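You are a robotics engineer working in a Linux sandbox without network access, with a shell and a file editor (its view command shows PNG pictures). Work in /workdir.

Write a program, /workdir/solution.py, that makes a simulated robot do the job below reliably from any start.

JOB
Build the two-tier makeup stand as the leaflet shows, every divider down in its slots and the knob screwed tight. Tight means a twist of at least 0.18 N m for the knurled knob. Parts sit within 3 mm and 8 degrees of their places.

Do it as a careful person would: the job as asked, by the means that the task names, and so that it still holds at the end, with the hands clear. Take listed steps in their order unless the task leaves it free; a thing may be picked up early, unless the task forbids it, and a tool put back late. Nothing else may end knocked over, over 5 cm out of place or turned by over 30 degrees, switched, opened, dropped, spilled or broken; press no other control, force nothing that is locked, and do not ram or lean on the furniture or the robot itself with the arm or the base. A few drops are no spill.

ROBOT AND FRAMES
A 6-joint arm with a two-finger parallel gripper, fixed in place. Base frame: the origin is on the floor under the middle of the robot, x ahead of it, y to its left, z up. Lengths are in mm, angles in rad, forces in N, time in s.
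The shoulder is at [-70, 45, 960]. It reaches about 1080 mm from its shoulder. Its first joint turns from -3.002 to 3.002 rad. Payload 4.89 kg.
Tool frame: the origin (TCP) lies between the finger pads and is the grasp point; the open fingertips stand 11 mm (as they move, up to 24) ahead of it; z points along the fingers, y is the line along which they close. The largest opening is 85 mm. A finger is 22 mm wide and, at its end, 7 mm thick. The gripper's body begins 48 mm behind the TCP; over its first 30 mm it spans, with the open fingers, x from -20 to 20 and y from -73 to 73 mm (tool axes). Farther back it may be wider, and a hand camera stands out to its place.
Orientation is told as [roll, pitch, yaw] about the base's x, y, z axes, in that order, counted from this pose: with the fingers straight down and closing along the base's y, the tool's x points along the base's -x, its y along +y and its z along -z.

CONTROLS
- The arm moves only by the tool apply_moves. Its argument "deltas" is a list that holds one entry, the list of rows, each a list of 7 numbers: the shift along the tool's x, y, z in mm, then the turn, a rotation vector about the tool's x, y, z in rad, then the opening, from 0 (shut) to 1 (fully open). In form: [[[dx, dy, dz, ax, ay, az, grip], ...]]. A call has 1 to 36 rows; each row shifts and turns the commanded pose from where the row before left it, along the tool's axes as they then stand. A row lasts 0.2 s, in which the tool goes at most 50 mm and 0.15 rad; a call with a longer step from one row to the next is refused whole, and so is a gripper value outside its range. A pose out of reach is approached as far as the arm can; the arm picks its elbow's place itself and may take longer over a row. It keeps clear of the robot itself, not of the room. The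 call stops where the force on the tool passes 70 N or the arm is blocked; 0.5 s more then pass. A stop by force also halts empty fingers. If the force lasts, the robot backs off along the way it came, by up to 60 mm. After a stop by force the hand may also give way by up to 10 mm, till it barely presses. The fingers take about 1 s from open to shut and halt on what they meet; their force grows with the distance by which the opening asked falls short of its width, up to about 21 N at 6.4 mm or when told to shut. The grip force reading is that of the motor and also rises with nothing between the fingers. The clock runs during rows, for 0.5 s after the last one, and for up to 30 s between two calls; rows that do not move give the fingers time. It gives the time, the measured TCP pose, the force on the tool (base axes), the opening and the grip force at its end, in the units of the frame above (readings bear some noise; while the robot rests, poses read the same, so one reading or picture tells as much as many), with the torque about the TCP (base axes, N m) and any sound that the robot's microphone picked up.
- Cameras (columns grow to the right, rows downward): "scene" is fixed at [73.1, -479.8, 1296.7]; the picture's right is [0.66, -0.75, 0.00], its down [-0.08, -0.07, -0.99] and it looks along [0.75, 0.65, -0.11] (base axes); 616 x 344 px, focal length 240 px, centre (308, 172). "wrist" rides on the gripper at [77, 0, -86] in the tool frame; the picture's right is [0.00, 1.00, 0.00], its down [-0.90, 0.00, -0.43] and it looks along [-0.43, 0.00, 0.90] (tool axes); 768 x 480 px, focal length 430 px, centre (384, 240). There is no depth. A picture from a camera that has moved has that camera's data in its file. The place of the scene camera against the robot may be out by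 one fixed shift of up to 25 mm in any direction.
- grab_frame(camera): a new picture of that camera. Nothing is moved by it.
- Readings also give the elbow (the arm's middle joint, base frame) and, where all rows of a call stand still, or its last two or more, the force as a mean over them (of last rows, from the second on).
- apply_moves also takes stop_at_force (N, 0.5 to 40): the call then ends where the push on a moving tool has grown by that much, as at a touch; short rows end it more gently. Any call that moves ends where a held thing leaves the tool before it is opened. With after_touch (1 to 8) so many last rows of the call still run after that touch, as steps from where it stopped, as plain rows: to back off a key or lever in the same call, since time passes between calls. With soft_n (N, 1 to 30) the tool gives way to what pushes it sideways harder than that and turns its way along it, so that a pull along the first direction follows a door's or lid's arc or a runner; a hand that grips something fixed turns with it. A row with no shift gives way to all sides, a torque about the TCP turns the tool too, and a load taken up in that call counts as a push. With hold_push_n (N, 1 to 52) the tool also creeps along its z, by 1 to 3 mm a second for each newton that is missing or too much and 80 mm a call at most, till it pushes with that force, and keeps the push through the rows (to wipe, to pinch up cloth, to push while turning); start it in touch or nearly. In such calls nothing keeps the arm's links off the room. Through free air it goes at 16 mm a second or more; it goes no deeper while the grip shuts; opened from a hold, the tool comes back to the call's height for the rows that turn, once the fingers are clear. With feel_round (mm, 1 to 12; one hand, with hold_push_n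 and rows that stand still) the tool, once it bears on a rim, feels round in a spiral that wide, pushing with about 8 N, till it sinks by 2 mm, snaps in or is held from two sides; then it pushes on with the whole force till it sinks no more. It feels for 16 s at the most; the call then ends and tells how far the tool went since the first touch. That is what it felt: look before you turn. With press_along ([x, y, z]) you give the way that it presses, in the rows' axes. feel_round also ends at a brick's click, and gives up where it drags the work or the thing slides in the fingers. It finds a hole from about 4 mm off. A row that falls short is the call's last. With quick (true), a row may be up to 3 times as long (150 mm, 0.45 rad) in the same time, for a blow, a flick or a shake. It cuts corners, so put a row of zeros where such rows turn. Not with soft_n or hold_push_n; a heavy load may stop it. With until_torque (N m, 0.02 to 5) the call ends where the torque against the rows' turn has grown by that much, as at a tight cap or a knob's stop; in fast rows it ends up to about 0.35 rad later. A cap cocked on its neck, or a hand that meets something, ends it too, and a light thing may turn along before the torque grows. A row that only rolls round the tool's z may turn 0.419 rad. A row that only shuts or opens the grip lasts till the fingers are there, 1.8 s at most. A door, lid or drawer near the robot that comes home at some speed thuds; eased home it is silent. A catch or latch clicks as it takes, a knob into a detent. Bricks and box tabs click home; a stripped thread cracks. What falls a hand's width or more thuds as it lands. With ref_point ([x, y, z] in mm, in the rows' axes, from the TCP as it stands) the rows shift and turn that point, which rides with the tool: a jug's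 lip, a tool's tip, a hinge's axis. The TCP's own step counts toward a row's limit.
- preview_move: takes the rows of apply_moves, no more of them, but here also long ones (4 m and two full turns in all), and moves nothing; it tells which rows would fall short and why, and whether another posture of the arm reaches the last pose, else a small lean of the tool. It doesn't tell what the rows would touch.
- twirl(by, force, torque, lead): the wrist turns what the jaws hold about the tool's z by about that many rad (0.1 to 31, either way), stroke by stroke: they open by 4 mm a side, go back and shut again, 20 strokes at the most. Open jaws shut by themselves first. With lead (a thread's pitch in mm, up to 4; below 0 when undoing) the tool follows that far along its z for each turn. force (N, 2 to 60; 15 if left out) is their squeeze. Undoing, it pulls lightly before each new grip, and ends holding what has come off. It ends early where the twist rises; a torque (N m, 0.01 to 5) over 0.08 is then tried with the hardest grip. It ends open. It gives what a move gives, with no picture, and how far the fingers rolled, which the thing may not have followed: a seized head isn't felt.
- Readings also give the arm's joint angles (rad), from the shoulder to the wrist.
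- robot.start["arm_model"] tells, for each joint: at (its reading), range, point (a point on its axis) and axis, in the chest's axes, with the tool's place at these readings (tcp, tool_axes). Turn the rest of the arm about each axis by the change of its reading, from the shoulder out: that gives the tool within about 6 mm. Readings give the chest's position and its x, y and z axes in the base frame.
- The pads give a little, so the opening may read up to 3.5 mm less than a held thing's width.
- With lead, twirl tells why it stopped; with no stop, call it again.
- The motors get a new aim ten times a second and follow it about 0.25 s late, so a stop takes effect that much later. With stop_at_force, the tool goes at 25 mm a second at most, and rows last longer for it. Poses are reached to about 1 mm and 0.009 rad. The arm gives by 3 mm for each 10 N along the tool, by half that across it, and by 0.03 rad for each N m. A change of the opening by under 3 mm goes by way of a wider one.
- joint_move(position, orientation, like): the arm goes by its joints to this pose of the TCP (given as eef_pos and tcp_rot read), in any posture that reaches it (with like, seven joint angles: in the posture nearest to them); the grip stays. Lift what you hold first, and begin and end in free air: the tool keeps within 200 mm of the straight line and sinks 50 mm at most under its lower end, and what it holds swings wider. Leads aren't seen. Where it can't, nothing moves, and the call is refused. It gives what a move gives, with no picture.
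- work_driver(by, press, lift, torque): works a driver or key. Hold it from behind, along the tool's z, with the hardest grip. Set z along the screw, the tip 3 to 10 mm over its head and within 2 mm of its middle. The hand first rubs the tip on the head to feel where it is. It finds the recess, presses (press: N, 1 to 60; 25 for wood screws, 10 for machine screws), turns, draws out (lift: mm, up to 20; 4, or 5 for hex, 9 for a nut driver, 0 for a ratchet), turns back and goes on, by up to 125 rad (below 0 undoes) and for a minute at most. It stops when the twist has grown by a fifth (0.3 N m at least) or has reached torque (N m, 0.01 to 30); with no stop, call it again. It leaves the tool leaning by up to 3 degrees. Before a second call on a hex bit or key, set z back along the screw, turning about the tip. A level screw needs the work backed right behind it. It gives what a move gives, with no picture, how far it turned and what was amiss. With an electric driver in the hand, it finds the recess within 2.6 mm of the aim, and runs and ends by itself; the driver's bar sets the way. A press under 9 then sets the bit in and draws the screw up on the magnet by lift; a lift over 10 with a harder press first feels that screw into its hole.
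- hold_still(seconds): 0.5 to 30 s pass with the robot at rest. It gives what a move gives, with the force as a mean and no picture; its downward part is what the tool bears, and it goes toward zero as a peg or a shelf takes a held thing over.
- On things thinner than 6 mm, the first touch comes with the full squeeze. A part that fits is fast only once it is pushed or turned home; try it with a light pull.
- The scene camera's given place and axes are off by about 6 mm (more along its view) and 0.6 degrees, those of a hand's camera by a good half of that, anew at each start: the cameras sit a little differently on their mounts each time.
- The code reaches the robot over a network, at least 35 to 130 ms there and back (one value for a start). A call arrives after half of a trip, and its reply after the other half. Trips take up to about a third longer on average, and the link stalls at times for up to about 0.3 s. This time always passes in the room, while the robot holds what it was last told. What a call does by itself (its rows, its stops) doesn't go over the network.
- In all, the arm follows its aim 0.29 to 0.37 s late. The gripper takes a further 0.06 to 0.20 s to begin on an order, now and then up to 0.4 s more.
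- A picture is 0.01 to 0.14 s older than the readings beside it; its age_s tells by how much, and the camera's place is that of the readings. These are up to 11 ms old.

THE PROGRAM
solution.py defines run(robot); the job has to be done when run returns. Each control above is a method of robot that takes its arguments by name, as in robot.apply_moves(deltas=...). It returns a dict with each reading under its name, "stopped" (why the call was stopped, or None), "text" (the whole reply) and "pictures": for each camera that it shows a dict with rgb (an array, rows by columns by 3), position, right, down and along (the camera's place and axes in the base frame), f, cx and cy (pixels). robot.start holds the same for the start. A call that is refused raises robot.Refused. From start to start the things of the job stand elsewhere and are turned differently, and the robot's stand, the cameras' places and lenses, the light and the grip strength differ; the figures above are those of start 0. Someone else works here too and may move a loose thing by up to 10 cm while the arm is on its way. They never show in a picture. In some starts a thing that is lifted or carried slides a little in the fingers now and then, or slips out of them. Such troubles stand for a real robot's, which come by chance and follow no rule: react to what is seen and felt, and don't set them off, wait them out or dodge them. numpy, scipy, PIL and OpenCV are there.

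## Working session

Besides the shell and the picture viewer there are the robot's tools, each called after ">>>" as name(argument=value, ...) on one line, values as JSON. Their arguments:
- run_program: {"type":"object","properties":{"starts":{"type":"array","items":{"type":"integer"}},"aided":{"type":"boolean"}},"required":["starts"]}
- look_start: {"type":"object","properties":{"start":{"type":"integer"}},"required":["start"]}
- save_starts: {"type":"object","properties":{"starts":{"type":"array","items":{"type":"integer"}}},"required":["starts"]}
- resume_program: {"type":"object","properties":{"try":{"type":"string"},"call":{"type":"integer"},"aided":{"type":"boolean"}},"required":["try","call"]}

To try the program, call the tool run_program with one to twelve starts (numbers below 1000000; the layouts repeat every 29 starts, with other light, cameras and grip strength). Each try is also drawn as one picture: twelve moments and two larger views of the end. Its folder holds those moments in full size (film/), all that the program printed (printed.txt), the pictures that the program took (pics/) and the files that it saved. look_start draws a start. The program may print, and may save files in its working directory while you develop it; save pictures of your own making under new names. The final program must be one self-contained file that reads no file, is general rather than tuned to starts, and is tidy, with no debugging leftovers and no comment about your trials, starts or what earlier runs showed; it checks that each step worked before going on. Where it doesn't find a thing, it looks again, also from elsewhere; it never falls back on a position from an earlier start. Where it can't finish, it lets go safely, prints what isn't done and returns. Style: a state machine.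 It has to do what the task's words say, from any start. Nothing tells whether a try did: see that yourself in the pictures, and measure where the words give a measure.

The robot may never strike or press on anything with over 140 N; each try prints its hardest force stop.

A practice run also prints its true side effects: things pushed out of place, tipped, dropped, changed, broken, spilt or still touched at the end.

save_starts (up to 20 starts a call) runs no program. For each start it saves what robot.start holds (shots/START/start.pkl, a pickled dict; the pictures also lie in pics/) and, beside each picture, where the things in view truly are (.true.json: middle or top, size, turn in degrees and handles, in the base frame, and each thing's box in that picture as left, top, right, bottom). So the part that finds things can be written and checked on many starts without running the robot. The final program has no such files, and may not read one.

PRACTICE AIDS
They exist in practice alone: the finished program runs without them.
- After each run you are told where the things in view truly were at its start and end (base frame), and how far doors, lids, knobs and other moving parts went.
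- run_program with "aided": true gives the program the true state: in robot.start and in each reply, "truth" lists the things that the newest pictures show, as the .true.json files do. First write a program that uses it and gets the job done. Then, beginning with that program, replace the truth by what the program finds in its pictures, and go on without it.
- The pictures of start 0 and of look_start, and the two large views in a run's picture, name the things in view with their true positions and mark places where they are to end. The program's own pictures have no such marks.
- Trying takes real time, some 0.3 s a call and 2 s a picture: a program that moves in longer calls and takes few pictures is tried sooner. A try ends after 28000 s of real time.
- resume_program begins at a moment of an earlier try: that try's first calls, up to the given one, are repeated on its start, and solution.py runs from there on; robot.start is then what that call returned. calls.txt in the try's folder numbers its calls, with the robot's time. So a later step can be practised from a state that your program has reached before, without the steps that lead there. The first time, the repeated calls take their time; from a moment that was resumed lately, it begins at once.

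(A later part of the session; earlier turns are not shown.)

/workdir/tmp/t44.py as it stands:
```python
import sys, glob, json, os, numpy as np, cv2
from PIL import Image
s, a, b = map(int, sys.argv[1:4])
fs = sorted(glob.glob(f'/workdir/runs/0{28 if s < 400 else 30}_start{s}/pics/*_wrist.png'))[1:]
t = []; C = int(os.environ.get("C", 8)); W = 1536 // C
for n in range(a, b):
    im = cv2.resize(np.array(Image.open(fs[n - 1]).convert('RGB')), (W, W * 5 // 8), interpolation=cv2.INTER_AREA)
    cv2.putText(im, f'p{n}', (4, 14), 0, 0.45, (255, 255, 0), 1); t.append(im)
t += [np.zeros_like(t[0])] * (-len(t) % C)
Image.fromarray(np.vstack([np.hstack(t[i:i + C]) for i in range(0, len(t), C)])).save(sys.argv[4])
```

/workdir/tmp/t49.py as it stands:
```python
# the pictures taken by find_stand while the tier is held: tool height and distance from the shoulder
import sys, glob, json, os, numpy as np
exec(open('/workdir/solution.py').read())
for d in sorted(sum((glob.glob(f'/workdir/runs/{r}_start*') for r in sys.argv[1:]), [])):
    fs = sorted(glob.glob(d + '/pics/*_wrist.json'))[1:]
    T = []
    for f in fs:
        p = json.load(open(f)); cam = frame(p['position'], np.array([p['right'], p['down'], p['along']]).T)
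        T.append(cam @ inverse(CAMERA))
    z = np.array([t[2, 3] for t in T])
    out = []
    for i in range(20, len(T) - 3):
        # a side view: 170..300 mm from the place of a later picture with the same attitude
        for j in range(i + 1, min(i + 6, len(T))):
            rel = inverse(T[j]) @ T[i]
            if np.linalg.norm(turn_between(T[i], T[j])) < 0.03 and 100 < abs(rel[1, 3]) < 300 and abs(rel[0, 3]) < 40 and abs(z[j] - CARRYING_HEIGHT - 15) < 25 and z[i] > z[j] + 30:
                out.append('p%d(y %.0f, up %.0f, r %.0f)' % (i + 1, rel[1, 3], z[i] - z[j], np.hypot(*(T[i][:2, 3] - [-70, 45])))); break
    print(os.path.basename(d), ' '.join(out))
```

```bash
cd /workdir; grep -n "class Planner" -A175 src/e_scene.py; ls runs | grep -E "start(15|44|73|102)$"
```

```text
311:class Planner:
312-    """Chooses among the ways to hold a part, by the arm's reach and the room for the hand."""
313-
314-    def __init__(self, arm, scene):
315-        self.arm, self.scene = arm, scene
316-
317-    def clearance(self, tool, openings, obstacles):
318-        """How far the hand and wrist stay from the obstacles and, but for the fingers, from the table."""
319-        blocks = np.concatenate([hand_blocks(opening) for opening in openings])
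320-        points = apply(inverse(tool), obstacles)
321-        points[:, 1] = np.abs(points[:, 1])
322-        points = points[(points[:, 1] < 90) & (np.abs(points[:, 0]) < 120)][:, None]
323-        outside = np.maximum(np.maximum(blocks[:, 0] - points, points - blocks[:, 1]), 0)
324-        joints = self.arm.wrist_joints(tool)
325-        wrist = min(np.linalg.norm(obstacles - joints[:, None], axis=2).min(), joints[:, 2].min() - TABLE)
326-        hand = min(np.linalg.norm(outside, axis=2).min(initial=20.0), lowest_of_body(tool) - TABLE - 5)
327-        return min(hand, wrist - WRIST_RADIUS)
328-
329-    def reaches(self, tool, lift):
330-        return self.arm.reaches(tool) and self.arm.reaches(shifted(tool, lift * UP))
331-
332-    def grips(self, kind, pose, obstacles):
333-        """The ways to take a part, the least leaning first: (cost, the tool's pose in its frame)."""
334-        for lean in LEANS:
335-            options = []
336-            for angle in kind.turns():
337-                grip = grip_pose(kind, angle, lean)
338-                tool = pose @ grip
339-                if self.reaches(tool, lift_off(kind)):
340-                    room = self.clearance(tool, (kind.grip.width, kind.grip.opening), obstacles)
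341-                    if room > 2.5:
342-                        cost = abs(lean) + lean / 4 + 0.01 * abs(self.arm.posture(tool)[1]) + 0.2 / room
343-                        options.append((cost, grip))
344-            yield from sorted(options, key=first)
345-
346-    def placing(self, kind, held, slot, obstacles):
347-        """The best turn of a held part on the stand and how far over its seat it is let go, or None."""
348-        if kind is KNOB and abs(heading_lean_roll(inverse(held))[1]) > 0.05:
349-            return None
350-        options = []
351-        for angle in kind.turns():
352-            tool = self.scene.base @ spun(self.scene.seat(kind, slot), angle) @ inverse(held)
353-            if not self.reaches(tool, CARRYING_HEIGHT - kind.seat):
354-                continue
355-            openings = kind.grip.width, spread(kind.grip.width)
356-            drop = next((drop for drop in range(0, MOST_DROP.get(kind, 0) + 1, 2)
357-                         if self.clearance(shifted(tool, drop * UP), openings, obstacles) > 1.5), None)
358-            if drop is not None:
359-                twist = self.arm.posture(tool)[1]
360-                options.append((abs(twist + 2.4 if kind is KNOB else twist) + drop / 4, angle, drop))
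361-        return min(options)[1:] if options else None
362-
363-    def best_grip(self, kind, pose, slot, obstacles):
364-        """The cheapest grip by which the part at this pose can also be fitted: (cost, grip), or (inf, None)."""
365-        for cost, grip in self.grips(kind, pose, obstacles):
366-            if self.placing(kind, inverse(grip), slot, obstacles):
367-                return cost, grip
368-        return np.inf, None
369-
370-    def choose(self, kind):
371-        """Which loose part of this kind to take, by what grip and for which slot: (pose, grip, slot)."""
372-        poses = self.scene.seen[kind][1]
373-        slots = self.scene.free_slots(kind) if kind in DIVIDERS else [0]
374-        table = []
375-        for index, pose in enumerate(poses):
376-            obstacles = self.scene.obstacles(but=poses[:index + 1])
377-            table.append([self.best_grip(kind, pose, slot, obstacles) for slot in slots])
378-        order = min(itertools.permutations(range(len(slots))),
379-                    key=lambda order: sum(min(row[i][0], 9.0) * (1.1 - n / 30)
380-                                          for n, (row, i) in enumerate(zip(table, order))))
381-        return poses[0], table[0][order[0]][1], slots[order[0]]
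382-
383-    def free_places(self, kind, obstacles):
384-        """A choice of places on the bare table with room round a part, at an easy distance; the best first."""
385-        margins = CELL * depth_in(self.scene.table_top())[::3, ::3] - kind.radius
386-        places, margins = CELLS[::3, ::3][margins > 60], margins[margins > 60]
387-        rooms = cKDTree(obstacles[:, :2]).query(places[:, :2])[0] - kind.radius
388-        ways = gap(places.T, self.scene.base[:3, 3])
389-        costs = np.maximum(gap(places.T, self.arm.shoulder), 660) / 3 + ways / 12
390-        costs -= np.minimum(rooms, 70) + np.minimum(margins, 110) / 2
391-        fit = (rooms > 15) & (ways > BASE.radius)
392-        return places[fit][np.argsort(costs[fit])][:40:4]
393-
394-    def resting_place(self, kind, held, width, axes, obstacles):
395-        """The tool's pose for setting a held part down in a free place, with its axes turned so, or None."""
396-        tool = kind.resting(np.zeros(3), axes) @ inverse(held)
397-        fall = max(-lowest_fingertip(tool, width), 0)
398-        tool = shifted(tool, fall * UP)
399-        if fall > (12 if kind.disorder(axes[2]) > 1.1 else 0.5) or lowest_of_body(tool) < 10:
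400-            return None
401-        for place in self.free_places(kind, obstacles):
402-            tools = [upright(place, yaw) @ tool for yaw in np.arange(16) * np.pi / 8]
403-            rooms = [(min(self.clearance(option, (spread(width),), obstacles), 15), option) for option in tools
404-                     if self.reaches(option, 60)]
405-            costs = [(abs(self.arm.posture(option)[1]) - room, option) for room, option in rooms if room > 5]
406-            if costs:
407-                return min(costs, key=first)[1]
408-        return None
409-
410-    def free_pinches(self, kind, pose, obstacles):
411-        """The pinches for which the hand has room: (cost, width, the tool's pose in the part's frame, line)."""
412-        lowest, way = kind.heights(pose).min(), gap(obstacles.T, apply(pose, kind.middle))
413-        near, support = way < 450, (way < kind.radius + 45) & (obstacles[:, 2] < lowest + 1.5)
414-        if kind is TIER:
415-            depths = [(lowest + 5, 0.0, near)]
416-        else:
417-            depths = [(lowest + 0.3, share, near & ~support) for share in (0.0, 0.45, 0.9)]
418-            if lowest > TABLE + 3 and gap(pose[:3, 3], self.scene.base[:3, 3]) > BASE.radius + kind.radius:
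419-                depths.insert(0, (TABLE + 0.3, 0.0, near))      # the fingertips may reach past what it lies on
420-        for rank, (floor, share, counted) in enumerate(depths):
421-            for width, grip, line in pinches(kind, pose, floor, share):
422-                tool = pose @ grip
423-                if self.reaches(tool, 60):
424-                    room = self.clearance(tool, (width, spread(width, PINCH_MARGIN)), obstacles[counted])
425-                    if room > 1:
426-                        yield rank + 2 / room + 0.02 * abs(self.arm.posture(tool)[1]), width, grip, line
427-
428-    def retrieval(self, kind, pose):
429-        """How to take a part that can't be fitted from where it lies, and set it down as upright as may be.
430-
431-        Gives the width, the tool's pose in the part's frame and the tool's pose for setting it down, or None.
432-        """
433-        obstacles = np.r_[self.scene.obstacles(but=[pose]), self.scene.leaflet()]
434-        options = []
435-        for cost, width, grip, line in self.free_pinches(kind, pose, obstacles):
436-            other = direction(0) if line is UP else UP
437-            as_it_lies = unit(pose[2, :3] - line * (line @ pose[2, :3]))
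438-            for up in (other, -other, np.cross(line, other), np.cross(other, line), as_it_lies):
439-                leans = np.arccos(np.clip([-pose[2, :3] @ grip[:3, 2], -up @ grip[:3, 2]], -1, 1))
440-                if leans[1] < 1.05:
441-                    axes = np.array([line, np.cross(up, line), up])
442-                    options.append((cost + 10 * kind.disorder(up) + leans.max(), width, grip, axes))
443-        for _, width, grip, axes in sorted(options, key=first):
444-            rest = self.resting_place(kind, inverse(grip), width, axes, obstacles)
445-            if rest is not None:
446-                return width, grip, rest
447-        return None
019_start15
024_start44
025_start44
029_start102
```

```bash
cd /workdir; C=3 python3 tmp/t44.py 421 43 52 tmp/m.png; sed -n 1,130p src/e_scene.py
```

```text
# --------------------------------------------------------------------- scene

CELL = 8.0
CELLS = np.dstack(np.meshgrid(*[CELL * np.arange(-160, 160)] * 2, TABLE, indexing='ij'))    # a map at table height
LEAFLET_FROM, LEAFLET_SLOPE = 830.0, 2.0    # the leaflet leans back, at least this far from the robot
ROBOT_FOOT = cylinder(250, 0, TABLE)        # it is as grey as the table


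def cells_at(points):
    """The indices of the map's cells under these points."""
    cells = np.clip(np.rint((points - CELLS[0, 0]) / CELL), 0, len(CELLS) - 1).astype(int)
    return cells[..., 0], cells[..., 1]


def columns(solid):
    """Points that fill the space under a solid's top, down to the table."""
    top = solid[solid[:, 2] > solid[:, 2].max() - 3.5]
    hull = top[cv2.convexHull(np.float32(top[:, :2]), returnPoints=False)[:, 0]]
    outline = edge(np.r_[hull, hull[:1]], 3.0)[:, 0] * [1, 1, 0]
    return np.concatenate([outline + z * UP for z in np.arange(solid[:, 2].max(), TABLE, -6.0)])


class Scene:
    """What is known of the things on the table."""

    def __init__(self):
        self.base = None        # the exact pose of the stand's base
        self.fitted = []        # (kind, pose in the base's frame) for each part on the stand
        self.seen = {}          # kind: (score, poses) of the loose parts, as last seen
        self.racks = {}         # kind of divider: the pose of its rack
        self.table = np.zeros(CELLS.shape[:2], bool)    # the cells in which the bare table has been seen

    def left(self, kind):
        """How many parts of this kind are still to be fitted."""
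        return LEAFLET.count(kind) - sum(other is kind for other, _ in self.fitted)

    def loose(self):
        """The kinds of which parts are still to be fitted."""
        return list(dict.fromkeys(LEAFLET[len(self.fitted):]))

    def place_of(self, kind):
        """A fitted part's pose in the base's frame."""
        return next((place for other, place in self.fitted if other is kind), np.eye(4))

    def tray(self):
        """The stand's uppermost tray, by whose rim the stand is measured."""
        return BASE if self.left(TIER) else TIER

    def stand(self, above=-1.0):
        """The stand's convex solids in the base's frame, but for those that end under a height."""
        solids = [BASE.body, POST] + [apply(place, kind.body) for kind, place in self.fitted]
        return [solid for solid in solids if solid[:, 2].max() > above]

    def stand_cover(self, view, above=-1.0):
        return view.cover([apply(self.base, solid) for solid in self.stand(above)], 2)

    def things(self, but=()):
        """(colour, convex solid) for all that is known to stand on the table, but for loose parts at these poses."""
        colours = ['white', 'white'] + [kind.colour for kind, _ in self.fitted]
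        things = [(colour, apply(self.base, solid)) for colour, solid in zip(colours, self.stand())]
        things += [('brass', apply(pose, RACKS[kind])) for kind, pose in self.racks.items()]
        return things + [(kind.colour, apply(pose, kind.body)) for kind, (_, poses) in self.seen.items()
                         for pose in poses if kind is not BASE and not any(pose is other for other in but)]

    def obstacles(self, but=()):
        """Points on the things that the hand has to keep clear of."""
        return np.concatenate([columns(solid) for _, solid in self.things(but)])

    def note_table(self, view):
        other = ~grown(~grown(~view.masks['table'], 10), 8) | view.cover([ROBOT_FOOT])
        self.table |= view.shows(view.project(CELLS.reshape(-1, 3)), other).reshape(self.table.shape)

    def table_top(self):
        """The cells of the table, bare or not, as far as it has been seen and the leaflet doesn't hide it."""
        return ~largest_patch(~largest_patch(self.table))

    def leaflet_heights(self):
        """How high the leaflet may stand over each cell: it rises from where it begins to hide the table."""
        hidden = ~self.table_top() & (np.hypot(CELLS[..., 0], CELLS[..., 1]) > LEAFLET_FROM)
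        return LEAFLET_SLOPE * CELL * np.maximum(depth_in(hidden) - 1, 0)

    def leaflet(self):
        """Points on the leaflet's face."""
        heights = self.leaflet_heights()
        return (CELLS + heights[..., None] * UP)[(heights > 0) & (heights < 280)]

    def beyond_table(self, view):
        """The pixels that show the leaflet or the room."""
        return grown(~self.table_top(), 1)[cells_at(view.on_level(np.dstack(np.indices(view.size)[::-1]), TABLE))]

    def sightings(self, view, kind, hidden):
        """Where a view may show the stand, a loose part or a row of dividers on the table: (score, poses) for each."""
        colours, solids, row, z, yaws, least = [kind.colour], [kind.body], [np.eye(4)], TABLE, [0.0], 0.7
        if kind is BASE:
            colours += ['brass', 'teal', 'pink'] if self.fitted else []
            solids = [solid for solid in self.stand() if np.hypot(*solid.mean(0)[:2]) < 10]
            least = 0.6 if self.base is None else 0.45
        elif self.base is not None:
            hidden = hidden | self.stand_cover(view)
        if kind in DIVIDERS:
            row = [frame((0, (i - (self.left(kind) - 1) / 2) * RACK_PITCH, 0)) for i in range(self.left(kind))]
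            solids = [apply(place, kind.body) for place in row]
            z, yaws, least = RACK_FLOOR, np.arange(0, np.pi, 0.15 if len(row) > 1 else 0.08), 0.45
        outline = cv2.convexHull(np.float32(CELLS[largest_patch(self.table)][:, :2]))
        return [(score, [pose @ place for place in row])
                for score, pose in view.sightings(colours, solids, z, yaws, hidden, hollow=kind is BASE)
                if score > least and outline is not None and cv2.pointPolygonTest(outline, pose[:2, 3], True) > -10]

    def note(self, view, kinds, hidden):
        """Records what a view shows of these kinds. Each patch of it goes to the kind that matches best."""
        found = [(score, kind, poses) for kind in kinds for score, poses in self.sightings(view, kind, hidden)]
        taken = []
        for score, kind, poses in sorted(found, key=first, reverse=True):
            pixel = view.project(apply(poses[0], kind.height / 2 * UP))
            if any(other is kind or other.colour == kind.colour and gap(pixel, spot) < 30 for other, spot in taken):
                continue
            taken.append((kind, pixel))
            if score > self.seen.get(kind, (0.0,))[0] - 0.05:
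                self.seen[kind] = score, poses
                if kind in DIVIDERS:
                    self.note_rack(kind, poses)

    def note_rack(self, kind, poses):
        """Records a rack's pose. Its dividers fill one end of it."""
        options = [poses[0] @ frame((0, 1.5 * RACK_PITCH, 0)), poses[-1] @ frame((0, -1.5 * RACK_PITCH, 0))]
        last = self.racks.get(kind, options[0])
        self.racks[kind] = min(options, key=lambda pose: gap(pose[:3, 3], last[:3, 3]))
```

>>> run_program(starts=[423,522,523,524,526,527,528,531,539,542,547,550], aided=false)

```text
start 423: the program ran to its end; ended at 874 s after 451 calls; force stops 0; side effects: none; picture: runs/031_start423/film.png
truly, at the start (base frame, mm): stand base middle [554.0, 612.0, 811.0], turned -94.0 degrees; tall hub middle [237.0, 598.0, 771.0], turned -63.0 degrees; short hub middle [587.0, 295.0, 755.0], turned 128.0 degrees; upper tier middle [682.0, 201.0, 749.0], turned 46.0 degrees; tall divider middle [227.0, 815.0, 776.0], turned 46.0 degrees; tall divider middle [252.0, 790.0, 776.0], turned 46.0 degrees; tall divider middle [278.0, 765.0, 776.0], turned 46.0 degrees; tall divider middle [304.0, 740.0, 776.0], turned 46.0 degrees; short divider middle [691.0, 467.0, 766.0], turned 49.0 degrees; short divider middle [718.0, 443.0, 766.0], turned 49.0 degrees; short divider middle [745.0, 420.0, 766.0], turned 49.0 degrees; short divider middle [773.0, 396.0, 766.0], turned 49.0 degrees; top disc middle [385.0, 502.0, 744.0], turned 62.0 degrees; knurled knob middle [89.0, 802.0, 752.0], turned 164.0 degrees; divider holder middle [265.0, 778.0, 749.0], turned -44.0 degrees
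truly, at the end (base frame, mm): stand base middle [554.0, 612.0, 811.0], turned -93.0 degrees; short hub middle [554.0, 612.0, 849.0], turned 177.0 degrees; upper tier middle [554.0, 613.0, 827.0], turned -3.0 degrees; tall divider middle [551.0, 560.0, 786.0], turned 86.0 degrees; tall divider middle [503.0, 616.0, 786.0], turned -4.0 degrees; tall divider middle [557.0, 665.0, 786.0], turned 86.0 degrees; tall divider middle [606.0, 609.0, 786.0], turned -4.0 degrees; short divider middle [596.0, 610.0, 842.0], turned -3.0 degrees; short divider middle [557.0, 653.0, 842.0], turned 86.0 degrees; short divider middle [514.0, 615.0, 842.0], turned -4.0 degrees; short divider middle [553.0, 572.0, 842.0], turned 87.0 degrees; top disc middle [555.0, 612.0, 868.0], turned 58.0 degrees; knurled knob middle [554.0, 612.0, 885.0], turned -116.0 degrees; divider holder middle [732.0, 431.0, 749.0], turned -41.0 degrees; leaflet middle [709.0, 866.0, 873.0], turned -46.0 degrees; divider holder middle [265.0, 777.0, 749.0], turned -44.0 degrees
The stand is built and its knob is tight.

start 522: the program ran to its end; ended at 865 s after 425 calls; force stops 0; side effects: none; picture: runs/031_start522/film.png
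truly, at the start (base frame, mm): stand base middle [505.0, 565.0, 811.0], turned -43.0 degrees; tall hub middle [667.0, 600.0, 771.0], turned -124.0 degrees; short hub middle [589.0, 362.0, 755.0], turned 60.0 degrees; upper tier middle [705.0, 288.0, 749.0], turned 123.0 degrees; tall divider middle [332.0, 862.0, 776.0], turned 72.0 degrees; tall divider middle [366.0, 851.0, 776.0], turned 72.0 degrees; tall divider middle [400.0, 840.0, 776.0], turned 72.0 degrees; tall divider middle [434.0, 829.0, 776.0], turned 72.0 degrees; top disc middle [337.0, 628.0, 744.0], turned -67.0 degrees
truly, at the end (base frame, mm): stand base middle [505.0, 565.0, 811.0], turned -43.0 degrees; short hub middle [505.0, 565.0, 849.0], turned 45.0 degrees; upper tier middle [505.0, 565.0, 827.0], turned 136.0 degrees; tall divider middle [543.0, 530.0, 786.0], turned 136.0 degrees; tall divider middle [466.0, 603.0, 786.0], turned -43.0 degrees; tall divider middle [470.0, 528.0, 786.0], turned -133.0 degrees; short divider middle [535.0, 537.0, 842.0], turned -44.0 degrees; short divider middle [535.0, 596.0, 842.0], turned 46.0 degrees; short divider middle [475.0, 594.0, 842.0], turned -43.0 degrees; short divider middle [477.0, 536.0, 842.0], turned 47.0 degrees; top disc middle [506.0, 565.0, 868.0], turned -89.0 degrees; knurled knob middle [505.0, 565.0, 885.0], turned -179.0 degrees; divider holder middle [772.0, 473.0, 749.0], turned -24.0 degrees; leaflet middle [708.0, 832.0, 873.0], turned -49.0 degrees; divider holder middle [383.0, 846.0, 749.0], turned -18.0 degrees
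The stand is built and its knob is tight.

start 523: the program ran to its end; ended at 941 s after 502 calls; force stops 0; side effects: none; picture: runs/031_start523/film.png
truly, at the start (base frame, mm): stand base middle [550.0, 591.0, 811.0], turned 23.0 degrees; tall hub middle [284.0, 552.0, 771.0], turned 136.0 degrees; short hub middle [371.0, 468.0, 755.0], turned 83.0 degrees; upper tier middle [645.0, 307.0, 749.0], turned -33.0 degrees; tall divider middle [283.0, 753.0, 776.0], turned 25.0 degrees; tall divider middle [298.0, 720.0, 776.0], turned 25.0 degrees; tall divider middle [313.0, 687.0, 776.0], turned 25.0 degrees; tall divider middle [328.0, 655.0, 776.0], turned 25.0 degrees; short divider middle [707.0, 448.0, 766.0], turned 68.0 degrees; short divider middle [741.0, 435.0, 766.0], turned 68.0 degrees; short divider middle [774.0, 422.0, 766.0], turned 68.0 degrees; short divider middle [808.0, 409.0, 766.0], turned 68.0 degrees; top disc middle [236.0, 610.0, 744.0], turned -54.0 degrees; knurled knob middle [479.0, 813.0, 752.0], turned -62.0 degrees; divider holder middle [305.0, 704.0, 749.0], turned -65.0 degrees
truly, at the end (base frame, mm): stand base middle [550.0, 591.0, 811.0], turned 23.0 degrees; short hub middle [550.0, 592.0, 849.0], turned 113.0 degrees; upper tier middle [550.0, 591.0, 827.0], turned -68.0 degrees; tall divider middle [571.0, 544.0, 786.0], turned 113.0 degrees; tall divider middle [502.0, 571.0, 786.0], turned 23.0 degrees; tall divider middle [530.0, 640.0, 786.0], turned 113.0 degrees; short divider middle [588.0, 607.0, 842.0], turned 22.0 degrees; short divider middle [535.0, 629.0, 842.0], turned 112.0 degrees; short divider middle [512.0, 576.0, 842.0], turned 22.0 degrees; short divider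 middle [566.0, 554.0, 842.0], turned 111.0 degrees; top disc middle [550.0, 591.0, 868.0], turned -77.0 degrees; knurled knob middle [550.0, 591.0, 885.0], turned 27.0 degrees; leaflet middle [747.0, 809.0, 873.0], turned -48.0 degrees; divider holder middle [305.0, 704.0, 749.0], turned -65.0 degrees; divider holder middle [757.0, 429.0, 749.0], turned -22.0 degrees
The stand is built and its knob is tight.

start 524: the program ran to its end; ended at 870 s after 442 calls; force stops 0; side effects: none; picture: runs/031_start524/film.png
truly, at the start (base frame, mm): stand base middle [309.0, 590.0, 811.0], turned -64.0 degrees; tall hub middle [435.0, 706.0, 771.0], turned 80.0 degrees; short hub middle [427.0, 413.0, 755.0], turned -140.0 degrees; upper tier middle [570.0, 337.0, 749.0], turned 89.0 degrees; tall divider middle [193.0, 918.0, 776.0], turned 53.0 degrees; tall divider middle [221.0, 896.0, 776.0], turned 53.0 degrees; tall divider middle [250.0, 874.0, 776.0], turned 53.0 degrees; tall divider middle [279.0, 853.0, 776.0], turned 53.0 degrees; short divider middle [632.0, 578.0, 766.0], turned 39.0 degrees; short divider middle [655.0, 550.0, 766.0], turned 39.0 degrees; short divider middle [678.0, 522.0, 766.0], turned 39.0 degrees; short divider middle [701.0, 494.0, 766.0], turned 39.0 degrees; top disc middle [78.0, 852.0, 744.0], turned 143.0 degrees; knurled knob middle [58.0, 639.0, 752.0], turned 119.0 degrees; divider holder middle [236.0, 885.0, 749.0], turned -37.0 degrees
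truly, at the end (base frame, mm): stand base middle [309.0, 590.0, 811.0], turned -65.0 degrees; short hub middle [309.0, 590.0, 849.0], turned -64.0 degrees; upper tier middle [309.0, 590.0, 827.0], turned 115.0 degrees; tall divider middle [331.0, 543.0, 786.0], turned -65.0 degrees; tall divider middle [262.0, 567.0, 786.0], turned -154.0 degrees; tall divider middle [286.0, 637.0, 786.0], turned 115.0 degrees; tall divider middle [356.0, 612.0, 786.0], turned 25.0 degrees; short divider middle [326.0, 553.0, 842.0], turned 115.0 degrees; short divider middle [272.0, 573.0, 842.0], turned 26.0 degrees; short divider middle [291.0, 628.0, 842.0], turned 115.0 degrees; short divider middle [346.0, 608.0, 842.0], turned 25.0 degrees; top disc middle [308.0, 590.0, 868.0], turned 100.0 degrees; knurled knob middle [309.0, 590.0, 885.0], turned -162.0 degrees; divider holder middle [235.0, 886.0, 749.0], turned -37.0 degrees; leaflet middle [585.0, 862.0, 873.0], turned -46.0 degrees; divider holder middle [666.0, 536.0, 749.0], turned -51.0 degrees
The stand is built and its knob is tight.

start 526: the program ran to its end; ended at 879 s after 423 calls; force stops 0; side effects: none; picture: runs/031_start526/film.png
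truly, at the start (base frame, mm): stand base middle [545.0, 634.0, 811.0], turned -71.0 degrees; tall hub middle [291.0, 766.0, 771.0], turned 173.0 degrees; short hub middle [297.0, 682.0, 755.0], turned 46.0 degrees; upper tier middle [659.0, 368.0, 749.0], turned 171.0 degrees; tall divider middle [344.0, 855.0, 776.0], turned 55.0 degrees; tall divider middle [374.0, 834.0, 776.0], turned 55.0 degrees; tall divider middle [403.0, 813.0, 776.0], turned 55.0 degrees; tall divider middle [433.0, 793.0, 776.0], turned 55.0 degrees; short divider middle [791.0, 495.0, 766.0], turned 28.0 degrees; short divider middle [808.0, 463.0, 766.0], turned 28.0 degrees; short divider middle [825.0, 431.0, 766.0], turned 28.0 degrees; short divider middle [842.0, 400.0, 766.0], turned 28.0 degrees; top disc middle [131.0, 816.0, 744.0], turned 20.0 degrees; knurled knob middle [349.0, 719.0, 752.0], turned 116.0 degrees; divider holder middle [817.0, 447.0, 749.0], turned -62.0 degrees
truly, at the end (base frame, mm): stand base middle [545.0, 634.0, 811.0], turned -71.0 degrees; short hub middle [545.0, 634.0, 849.0], turned 19.0 degrees; upper tier middle [545.0, 634.0, 827.0], turned -161.0 degrees; tall divider middle [562.0, 585.0, 786.0], turned 108.0 degrees; tall divider middle [496.0, 617.0, 786.0], turned 19.0 degrees; tall divider middle [529.0, 683.0, 786.0], turned 109.0 degrees; short divider middle [559.0, 595.0, 842.0], turned 108.0 degrees; short divider middle [506.0, 621.0, 842.0], turned 18.0 degrees; short divider middle [532.0, 672.0, 842.0], turned 109.0 degrees; short divider middle [585.0, 648.0, 842.0], turned 19.0 degrees; top disc middle [545.0, 634.0, 868.0], turned -7.0 degrees; knurled knob middle [545.0, 634.0, 885.0], turned -166.0 degrees; divider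 holder middle [389.0, 824.0, 749.0], turned -35.0 degrees; leaflet middle [773.0, 825.0, 873.0], turned -30.0 degrees; divider holder middle [817.0, 447.0, 749.0], turned -62.0 degrees
The stand is built and its knob is tight.

start 527: the program ran to its end; ended at 1122 s after 548 calls; force stops 0; side effects: none; picture: runs/031_start527/film.png
truly, at the start (base frame, mm): stand base middle [590.0, 565.0, 811.0], turned -46.0 degrees; tall hub middle [548.0, 822.0, 771.0], turned 13.0 degrees; short hub middle [575.0, 373.0, 755.0], turned 165.0 degrees; upper tier middle [768.0, 270.0, 749.0], turned -47.0 degrees; tall divider middle [378.0, 808.0, 776.0], turned 52.0 degrees; tall divider middle [406.0, 786.0, 776.0], turned 52.0 degrees; tall divider middle [435.0, 764.0, 776.0], turned 52.0 degrees; tall divider middle [463.0, 742.0, 776.0], turned 52.0 degrees; short divider middle [729.0, 501.0, 766.0], turned 55.0 degrees; short divider middle [759.0, 481.0, 766.0], turned 55.0 degrees; short divider middle [788.0, 460.0, 766.0], turned 55.0 degrees; short divider middle [818.0, 439.0, 766.0], turned 55.0 degrees; top disc middle [209.0, 733.0, 744.0], turned -148.0 degrees; knurled knob middle [475.0, 486.0, 752.0], turned 118.0 degrees
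truly, at the end (base frame, mm): stand base middle [591.0, 565.0, 811.0], turned -46.0 degrees; short hub middle [591.0, 565.0, 849.0], turned 134.0 degrees; upper tier middle [591.0, 566.0, 827.0], turned -46.0 degrees; tall divider middle [627.0, 528.0, 786.0], turned -46.0 degrees; tall divider middle [553.0, 530.0, 786.0], turned 44.0 degrees; tall divider middle [555.0, 603.0, 786.0], turned -46.0 degrees; short divider middle [620.0, 594.0, 842.0], turned 44.0 degrees; short divider middle [561.0, 595.0, 842.0], turned -46.0 degrees; short divider middle [562.0, 537.0, 842.0], turned 44.0 degrees; short divider middle [620.0, 536.0, 842.0], turned -45.0 degrees; top disc middle [591.0, 565.0, 868.0], turned -173.0 degrees; knurled knob middle [591.0, 565.0, 885.0], turned -139.0 degrees; leaflet middle [834.0, 653.0, 873.0], turned -50.0 degrees; divider holder middle [774.0, 470.0, 749.0], turned -35.0 degrees; divider holder middle [419.0, 774.0, 749.0], turned -39.0 degrees
The stand is built and its knob is tight.

start 528: the program ran to its end; ended at 878 s after 415 calls; force stops 0; side effects: none; picture: runs/031_start528/film.png
truly, at the start (base frame, mm): stand base middle [564.0, 616.0, 811.0], turned 42.0 degrees; tall hub middle [217.0, 653.0, 771.0], turned 90.0 degrees; short hub middle [728.0, 498.0, 755.0], turned -178.0 degrees; upper tier middle [692.0, 285.0, 749.0], turned -68.0 degrees; tall divider middle [395.0, 862.0, 776.0], turned 55.0 degrees; tall divider middle [424.0, 841.0, 776.0], turned 55.0 degrees; tall divider middle [454.0, 821.0, 776.0], turned 55.0 degrees; tall divider middle [483.0, 800.0, 776.0], turned 55.0 degrees; short divider middle [757.0, 578.0, 766.0], turned 54.0 degrees; knurled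 knob middle [251.0, 833.0, 752.0], turned -35.0 degrees
truly, at the end (base frame, mm): stand base middle [564.0, 616.0, 811.0], turned 42.0 degrees; short hub middle [564.0, 616.0, 849.0], turned 132.0 degrees; upper tier middle [564.0, 616.0, 827.0], turned -48.0 degrees; tall divider middle [599.0, 577.0, 786.0], turned 131.0 degrees; tall divider middle [525.0, 581.0, 786.0], turned 42.0 degrees; tall divider middle [530.0, 654.0, 786.0], turned 132.0 degrees; short divider middle [595.0, 644.0, 842.0], turned 42.0 degrees; short divider middle [537.0, 647.0, 842.0], turned -48.0 degrees; short divider middle [534.0, 588.0, 842.0], turned -138.0 degrees; short divider middle [591.0, 585.0, 842.0], turned 132.0 degrees; top disc middle [563.0, 616.0, 868.0], turned 157.0 degrees; knurled knob middle [564.0, 616.0, 885.0], turned 35.0 degrees; leaflet middle [659.0, 874.0, 873.0], turned -42.0 degrees; divider holder middle [800.0, 547.0, 749.0], turned -36.0 degrees; divider holder middle [439.0, 831.0, 749.0], turned -35.0 degrees
The stand is built and its knob is tight.

start 531: the program ran to its end; ended at 1012 s after 495 calls; force stops 0; side effects: none; picture: runs/031_start531/film.png
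truly, at the start (base frame, mm): stand base middle [648.0, 616.0, 811.0], turned 78.0 degrees; tall hub middle [470.0, 540.0, 771.0], turned -76.0 degrees; short hub middle [747.0, 337.0, 755.0], turned -49.0 degrees; upper tier middle [821.0, 197.0, 749.0], turned 88.0 degrees; tall divider middle [381.0, 822.0, 776.0], turned 31.0 degrees; tall divider middle [399.0, 791.0, 776.0], turned 31.0 degrees; tall divider middle [418.0, 760.0, 776.0], turned 31.0 degrees; tall divider middle [437.0, 729.0, 776.0], turned 31.0 degrees; top disc middle [270.0, 732.0, 744.0], turned -74.0 degrees
truly, at the end (base frame, mm): stand base middle [648.0, 616.0, 811.0], turned 78.0 degrees; short hub middle [648.0, 616.0, 849.0], turned -14.0 degrees; upper tier middle [648.0, 616.0, 827.0], turned 168.0 degrees; tall divider middle [637.0, 564.0, 786.0], turned 79.0 degrees; tall divider middle [596.0, 626.0, 786.0], turned -11.0 degrees; tall divider middle [700.0, 605.0, 786.0], turned 168.0 degrees; short divider middle [688.0, 607.0, 842.0], turned -12.0 degrees; short divider middle [657.0, 657.0, 842.0], turned 79.0 degrees; short divider middle [608.0, 625.0, 842.0], turned -12.0 degrees; short divider middle [639.0, 576.0, 842.0], turned -101.0 degrees; top disc middle [648.0, 616.0, 868.0], turned -102.0 degrees; knurled knob middle [648.0, 616.0, 885.0], turned -166.0 degrees; leaflet middle [888.0, 781.0, 873.0], turned -55.0 degrees; divider holder middle [839.0, 420.0, 749.0], turned -30.0 degrees; divider holder middle [408.0, 776.0, 749.0], turned -59.0 degrees
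The stand is built and its knob is tight.

start 539: the program ran to its end; ended at 900 s after 447 calls; force stops 0; side effects: none; picture: runs/031_start539/film.png
truly, at the start (base frame, mm): stand base middle [554.0, 612.0, 811.0], turned -94.0 degrees; tall hub middle [237.0, 598.0, 771.0], turned -63.0 degrees; short hub middle [587.0, 295.0, 755.0], turned 128.0 degrees; upper tier middle [682.0, 201.0, 749.0], turned 46.0 degrees; tall divider middle [227.0, 815.0, 776.0], turned 46.0 degrees; tall divider middle [252.0, 790.0, 776.0], turned 46.0 degrees; tall divider middle [278.0, 765.0, 776.0], turned 46.0 degrees; tall divider middle [304.0, 740.0, 776.0], turned 46.0 degrees; short divider middle [691.0, 467.0, 766.0], turned 49.0 degrees; short divider middle [718.0, 443.0, 766.0], turned 49.0 degrees; short divider middle [745.0, 420.0, 766.0], turned 49.0 degrees; short divider middle [773.0, 396.0, 766.0], turned 49.0 degrees; top disc middle [385.0, 502.0, 744.0], turned 62.0 degrees; knurled knob middle [89.0, 802.0, 752.0], turned 164.0 degrees
truly, at the end (base frame, mm): stand base middle [554.0, 612.0, 811.0], turned -94.0 degrees; short hub middle [555.0, 612.0, 849.0], turned 177.0 degrees; upper tier middle [555.0, 612.0, 827.0], turned -3.0 degrees; tall divider middle [552.0, 561.0, 786.0], turned 86.0 degrees; tall divider middle [503.0, 616.0, 786.0], turned -3.0 degrees; tall divider middle [607.0, 609.0, 786.0], turned -4.0 degrees; short divider middle [596.0, 610.0, 842.0], turned -2.0 degrees; short divider middle [557.0, 654.0, 842.0], turned 86.0 degrees; short divider middle [514.0, 614.0, 842.0], turned -3.0 degrees; short divider middle [552.0, 571.0, 842.0], turned 86.0 degrees; top disc middle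 [554.0, 612.0, 868.0], turned 58.0 degrees; knurled knob middle [554.0, 612.0, 885.0], turned -139.0 degrees; divider holder middle [732.0, 431.0, 749.0], turned -41.0 degrees; leaflet middle [709.0, 866.0, 873.0], turned -46.0 degrees; divider holder middle [265.0, 778.0, 749.0], turned -44.0 degrees
The stand is built and its knob is tight.

start 542: the program ran to its end; ended at 947 s after 474 calls; force stops 0; side effects: none; picture: runs/031_start542/film.png
truly, at the start (base frame, mm): stand base middle [662.0, 631.0, 811.0], turned 137.0 degrees; tall hub middle [310.0, 936.0, 771.0], turned -106.0 degrees; short hub middle [453.0, 646.0, 755.0], turned -51.0 degrees; upper tier middle [778.0, 336.0, 749.0], turned -133.0 degrees; tall divider middle [431.0, 797.0, 776.0], turned 83.0 degrees; tall divider middle [466.0, 792.0, 776.0], turned 83.0 degrees; tall divider middle [502.0, 788.0, 776.0], turned 83.0 degrees; tall divider middle [538.0, 783.0, 776.0], turned 83.0 degrees; short divider middle [783.0, 532.0, 766.0], turned 36.0 degrees; top disc middle [567.0, 879.0, 744.0], turned 105.0 degrees; knurled knob middle [415.0, 685.0, 752.0], turned 135.0 degrees; divider holder middle [484.0, 790.0, 749.0], turned -7.0 degrees
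truly, at the end (base frame, mm): stand base middle [662.0, 631.0, 811.0], turned 136.0 degrees; short hub middle [662.0, 631.0, 849.0], turned -44.0 degrees; upper tier middle [662.0, 630.0, 827.0], turned -134.0 degrees; tall divider middle [700.0, 594.0, 786.0], turned -44.0 degrees; tall divider middle [625.0, 666.0, 786.0], turned -43.0 degrees; tall divider middle [627.0, 594.0, 786.0], turned -134.0 degrees; short divider middle [692.0, 603.0, 842.0], turned -44.0 degrees; short divider middle [633.0, 659.0, 842.0], turned -43.0 degrees; short divider middle [634.0, 600.0, 842.0], turned 46.0 degrees; short divider middle [691.0, 661.0, 842.0], turned 46.0 degrees; top disc middle [662.0, 631.0, 868.0], turned 175.0 degrees; knurled knob middle [662.0, 631.0, 885.0], turned -116.0 degrees; divider holder middle [814.0, 488.0, 749.0], turned -54.0 degrees; divider holder middle [484.0, 790.0, 749.0], turned -7.0 degrees; leaflet middle [761.0, 946.0, 873.0], turned -35.0 degrees
The stand is built and its knob is tight.

start 547: the program ran to its end; ended at 860 s after 430 calls; force stops 0; side effects: none; picture: runs/031_start547/film.png
truly, at the start (base frame, mm): stand base middle [502.0, 698.0, 811.0], turned -140.0 degrees; tall hub middle [155.0, 768.0, 771.0], turned -174.0 degrees; short hub middle [548.0, 352.0, 755.0], turned 100.0 degrees; upper tier middle [741.0, 267.0, 749.0], turned -43.0 degrees; tall divider middle [232.0, 882.0, 776.0], turned 24.0 degrees; tall divider middle [247.0, 849.0, 776.0], turned 24.0 degrees; tall divider middle [262.0, 816.0, 776.0], turned 24.0 degrees; tall divider middle [277.0, 783.0, 776.0], turned 24.0 degrees; short divider middle [628.0, 586.0, 766.0], turned 64.0 degrees; short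 divider middle [660.0, 571.0, 766.0], turned 64.0 degrees; short divider middle [692.0, 555.0, 766.0], turned 64.0 degrees; short divider middle [725.0, 539.0, 766.0], turned 64.0 degrees; top disc middle [374.0, 604.0, 744.0], turned 30.0 degrees; knurled knob middle [260.0, 652.0, 752.0], turned -98.0 degrees
truly, at the end (base frame, mm): stand base middle [502.0, 698.0, 811.0], turned -140.0 degrees; short hub middle [502.0, 698.0, 849.0], turned 131.0 degrees; upper tier middle [502.0, 698.0, 827.0], turned -50.0 degrees; tall divider middle [536.0, 658.0, 786.0], turned 129.0 degrees; tall divider middle [462.0, 664.0, 786.0], turned 40.0 degrees; tall divider middle [469.0, 737.0, 786.0], turned 130.0 degrees; short divider middle [533.0, 724.0, 842.0], turned 40.0 degrees; short divider middle [475.0, 730.0, 842.0], turned 130.0 degrees; short divider middle [471.0, 671.0, 842.0], turned 40.0 degrees; short divider middle [530.0, 666.0, 842.0], turned 130.0 degrees; top disc middle [502.0, 698.0, 868.0], turned 25.0 degrees; knurled knob middle [502.0, 698.0, 885.0], turned -21.0 degrees; divider holder middle [677.0, 563.0, 749.0], turned -26.0 degrees; leaflet middle [787.0, 772.0, 873.0], turned -45.0 degrees; divider holder middle [254.0, 833.0, 749.0], turned -66.0 degrees
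The stand is built and its knob is tight.

start 550: the program ran to its end; ended at 872 s after 435 calls; force stops 0; side effects: none; picture: runs/031_start550/film.png
truly, at the start (base frame, mm): stand base middle [450.0, 621.0, 811.0], turned 58.0 degrees; tall hub middle [277.0, 691.0, 771.0], turned -130.0 degrees; short hub middle [175.0, 651.0, 755.0], turned -170.0 degrees; upper tier middle [578.0, 390.0, 749.0], turned 47.0 degrees; tall divider middle [107.0, 835.0, 776.0], turned 50.0 degrees; tall divider middle [135.0, 812.0, 776.0], turned 50.0 degrees; tall divider middle [162.0, 789.0, 776.0], turned 50.0 degrees; tall divider middle [190.0, 766.0, 776.0], turned 50.0 degrees; short divider middle [654.0, 498.0, 766.0], turned 70.0 degrees; short divider middle [687.0, 486.0, 766.0], turned 70.0 degrees; short divider middle [721.0, 474.0, 766.0], turned 70.0 degrees; short divider middle [755.0, 462.0, 766.0], turned 70.0 degrees; top disc middle [208.0, 901.0, 744.0], turned 11.0 degrees; knurled knob middle [277.0, 559.0, 752.0], turned -6.0 degrees
truly, at the end (base frame, mm): stand base middle [450.0, 621.0, 811.0], turned 58.0 degrees; short hub middle [450.0, 621.0, 849.0], turned 148.0 degrees; upper tier middle [450.0, 621.0, 827.0], turned 58.0 degrees; tall divider middle [424.0, 577.0, 786.0], turned 58.0 degrees; tall divider middle [406.0, 649.0, 786.0], turned -32.0 degrees; tall divider middle [494.0, 594.0, 786.0], turned -31.0 degrees; short divider middle [486.0, 600.0, 842.0], turned -32.0 degrees; short divider middle [472.0, 657.0, 842.0], turned 59.0 degrees; short divider middle [416.0, 643.0, 842.0], turned -32.0 degrees; short divider middle [429.0, 587.0, 842.0], turned 58.0 degrees; top disc middle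 [451.0, 621.0, 868.0], turned 3.0 degrees; knurled knob middle [450.0, 621.0, 885.0], turned 110.0 degrees; leaflet middle [646.0, 858.0, 873.0], turned -43.0 degrees; divider holder middle [704.0, 480.0, 749.0], turned -20.0 degrees; divider holder middle [148.0, 801.0, 749.0], turned -40.0 degrees
The stand is built and its knob is tight.
```

```bash
cd /workdir; cat tmp/t41.py; python3 tmp/t49.py 031; python3 tmp/t48.py 031; cp tmp/m.png tmp/m_search.png
```

```text
# the lower tier of each try, in the last look at the stand before the upper tier goes on
import sys, glob, json, os, numpy as np, cv2
from PIL import Image
exec(open('/workdir/solution.py').read())
ends = {201:(478,567),215:(727,-149),229:(490,538),243:(444,559),257:(502,697),271:(488,446),285:(587,491),299:(648,616),313:(513,609),327:(440,707),341:(428,673),355:(446,584)}
tiles = []
for s, xy in ends.items():
    best = None
    for f in sorted(glob.glob(f'/workdir/runs/028_start{s}/pics/*_wrist.png'))[1:]:
        p = json.load(open(f[:-4] + '.json'))
        c, a = np.array(p['position']), np.array(p['along'])
        if gap(c + a * (801 - c[2]) / a[2], xy) > 90 or not 200 < (801 - c[2]) / a[2] < 270: continue
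        p['rgb'] = np.array(Image.open(f).convert('RGB')); v = View(p, np.eye(4), 85)
        n = (v.masks['teal'] & v.cover([cylinder(100, 740, 820) + [*xy, 0]])).sum()
        if best is None or n > best[0]: best = n, f, p['rgb']
    im = cv2.resize(best[2][20:460, 164:604], (320, 320), interpolation=cv2.INTER_AREA)
    cv2.putText(im, f'{s} {os.path.basename(best[1])[:3]}', (4, 18), 0, 0.6, (255, 255, 0), 2); tiles.append(im)
Image.fromarray(np.vstack([np.hstack(tiles[i:i + 4]) for i in range(0, 12, 4)])).save('/workdir/tmp/m.png')
031_start423 p63(y -202, up 117, r 715)
031_start522 p55(y -200, up 120, r 819)
031_start523 p63(y -202, up 125, r 787)
031_start524 p61(y -201, up 116, r 591)
031_start526 p53(y -201, up 121, r 785)
031_start527 p96(y -200, up 125, r 884)
031_start528 p53(y -201, up 119, r 876)
031_start531 p62(y 201, up 116, r 805)
031_start539 p56(y -200, up 124, r 715)
031_start542 p65(y 192, up 139, r 889)
031_start547 p54(y -200, up 118, r 861)
031_start550 p60(y 200, up 119, r 768)
423 122 pics [(50, '199', array([229., 828.]))] | The stand is built and its knob is tight.
522 113 pics [] | The stand is built and its knob is tight.
523 139 pics [(58, '230', array([638., 300.])), (132, '516', array([547., 401.]))] | The stand is built and its knob is tight.
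524 120 pics [] | The stand is built and its knob is tight.
526 109 pics [] | The stand is built and its knob is tight.
527 160 pics [(33, '087', array([593., 727.])), (41, '113', array([324., 538.])), (51, '149', array([408., 602.]))] | The stand is built and its knob is tight.
528 108 pics [] | The stand is built and its knob is tight.
531 136 pics [(127, '505', array([469., 566.]))] | The stand is built and its knob is tight.
539 124 pics [(83, '327', array([724., 448.]))] | The stand is built and its knob is tight.
542 132 pics [] | The stand is built and its knob is tight.
547 116 pics [] | The stand is built and its knob is tight.
550 119 pics [] | The stand is built and its knob is tight.
```

View /workdir/runs/031_start527/film.png

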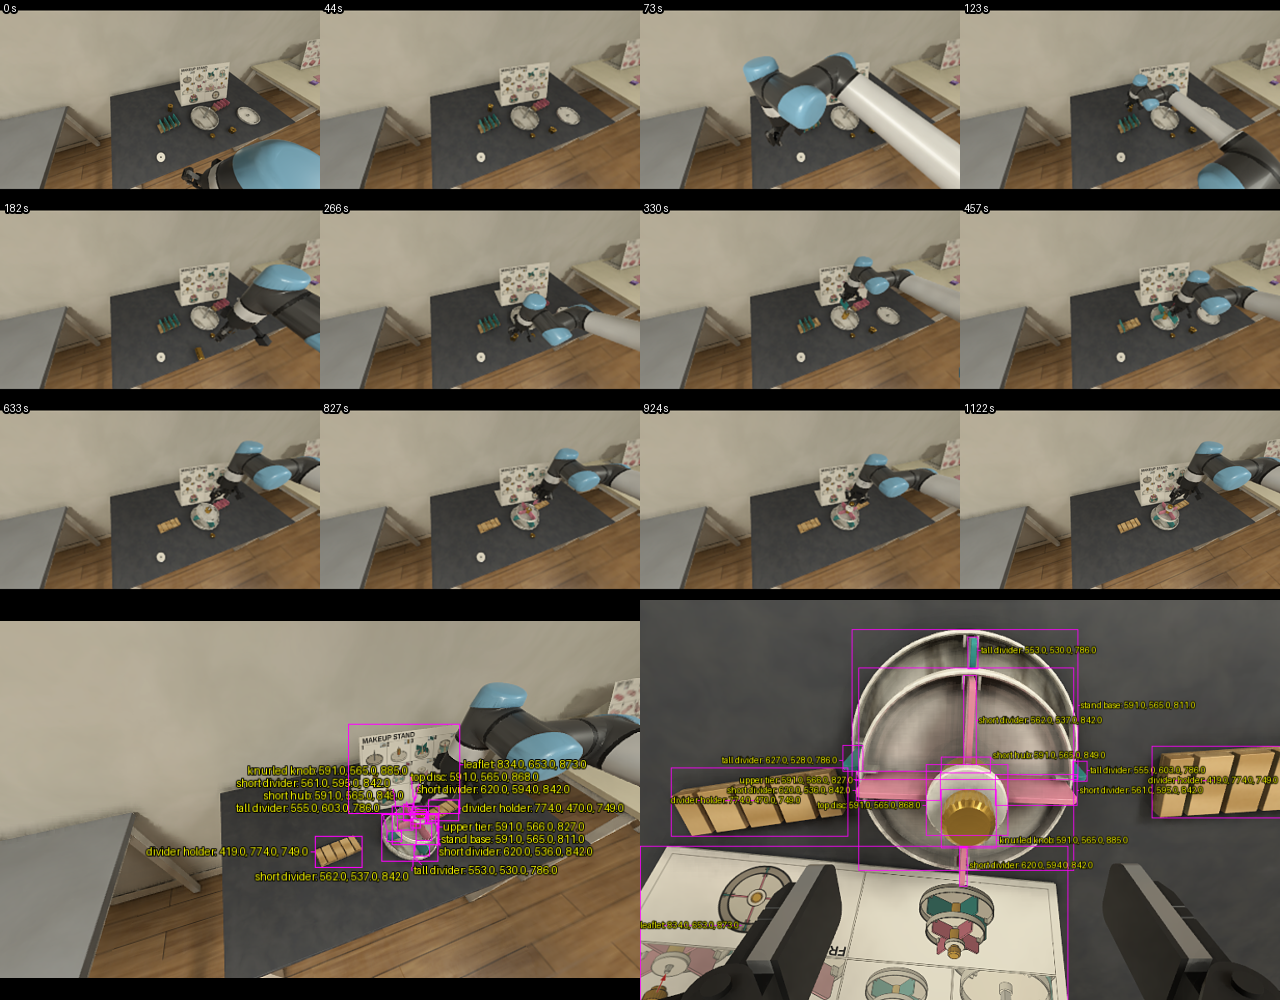

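View /workdir/tmp/m_search.png

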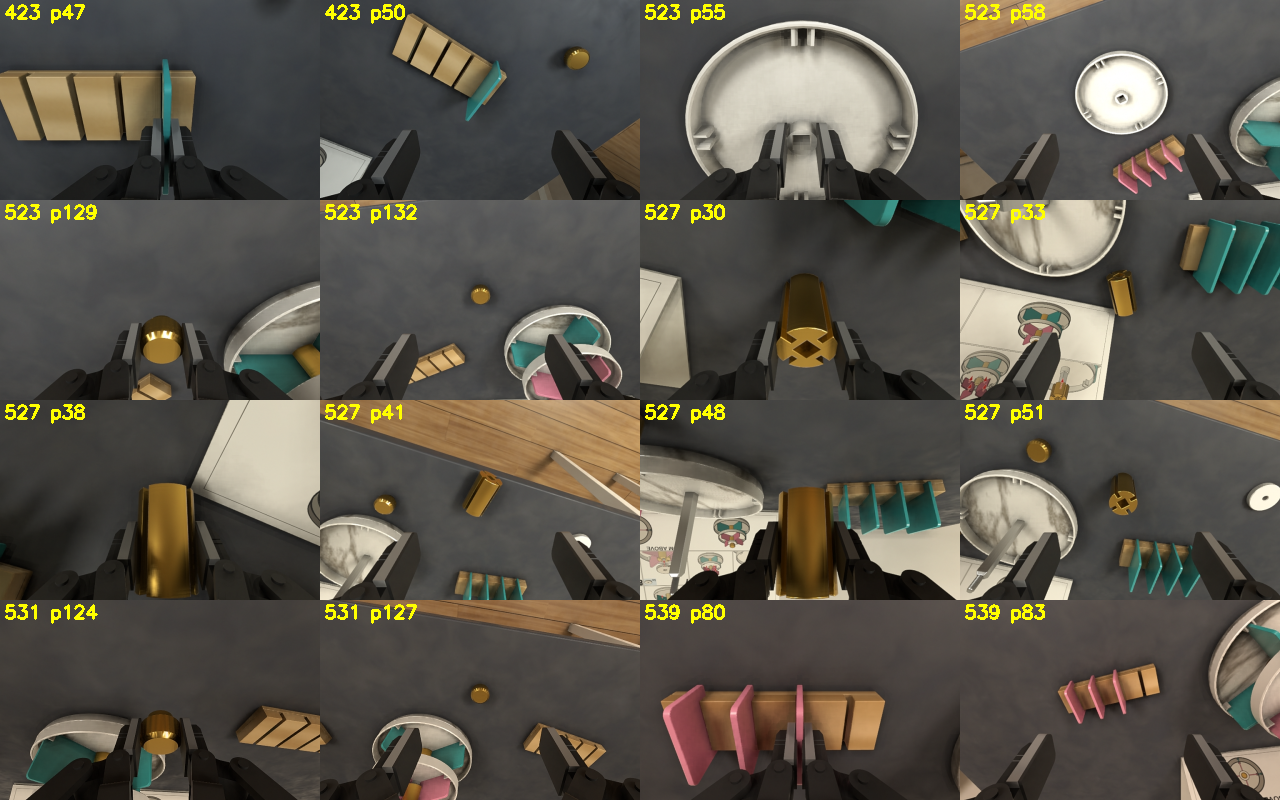

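```bash
cd /workdir; sed -e 's/^ends = .*/ends = {423:(554,612),522:(505,565),523:(550,591),524:(309,590),526:(545,634),527:(591,565),528:(564,616),531:(648,616),539:(554,612),542:(662,631),547:(502,698),550:(450,621)}/' -e 's/028_start/031_start/' -e 's#tmp/m.png#tmp/m_lower.png#' tmp/t41.py > tmp/t51.py; python3 tmp/t51.py; sed -i 's/0{28 if s < 400 else 30}_start/{os.environ.get("R", "031")}_start/' tmp/t44.py; C=8 python3 tmp/t44.py 527 10 66 tmp/m527.png
```

```text
(no output)
```

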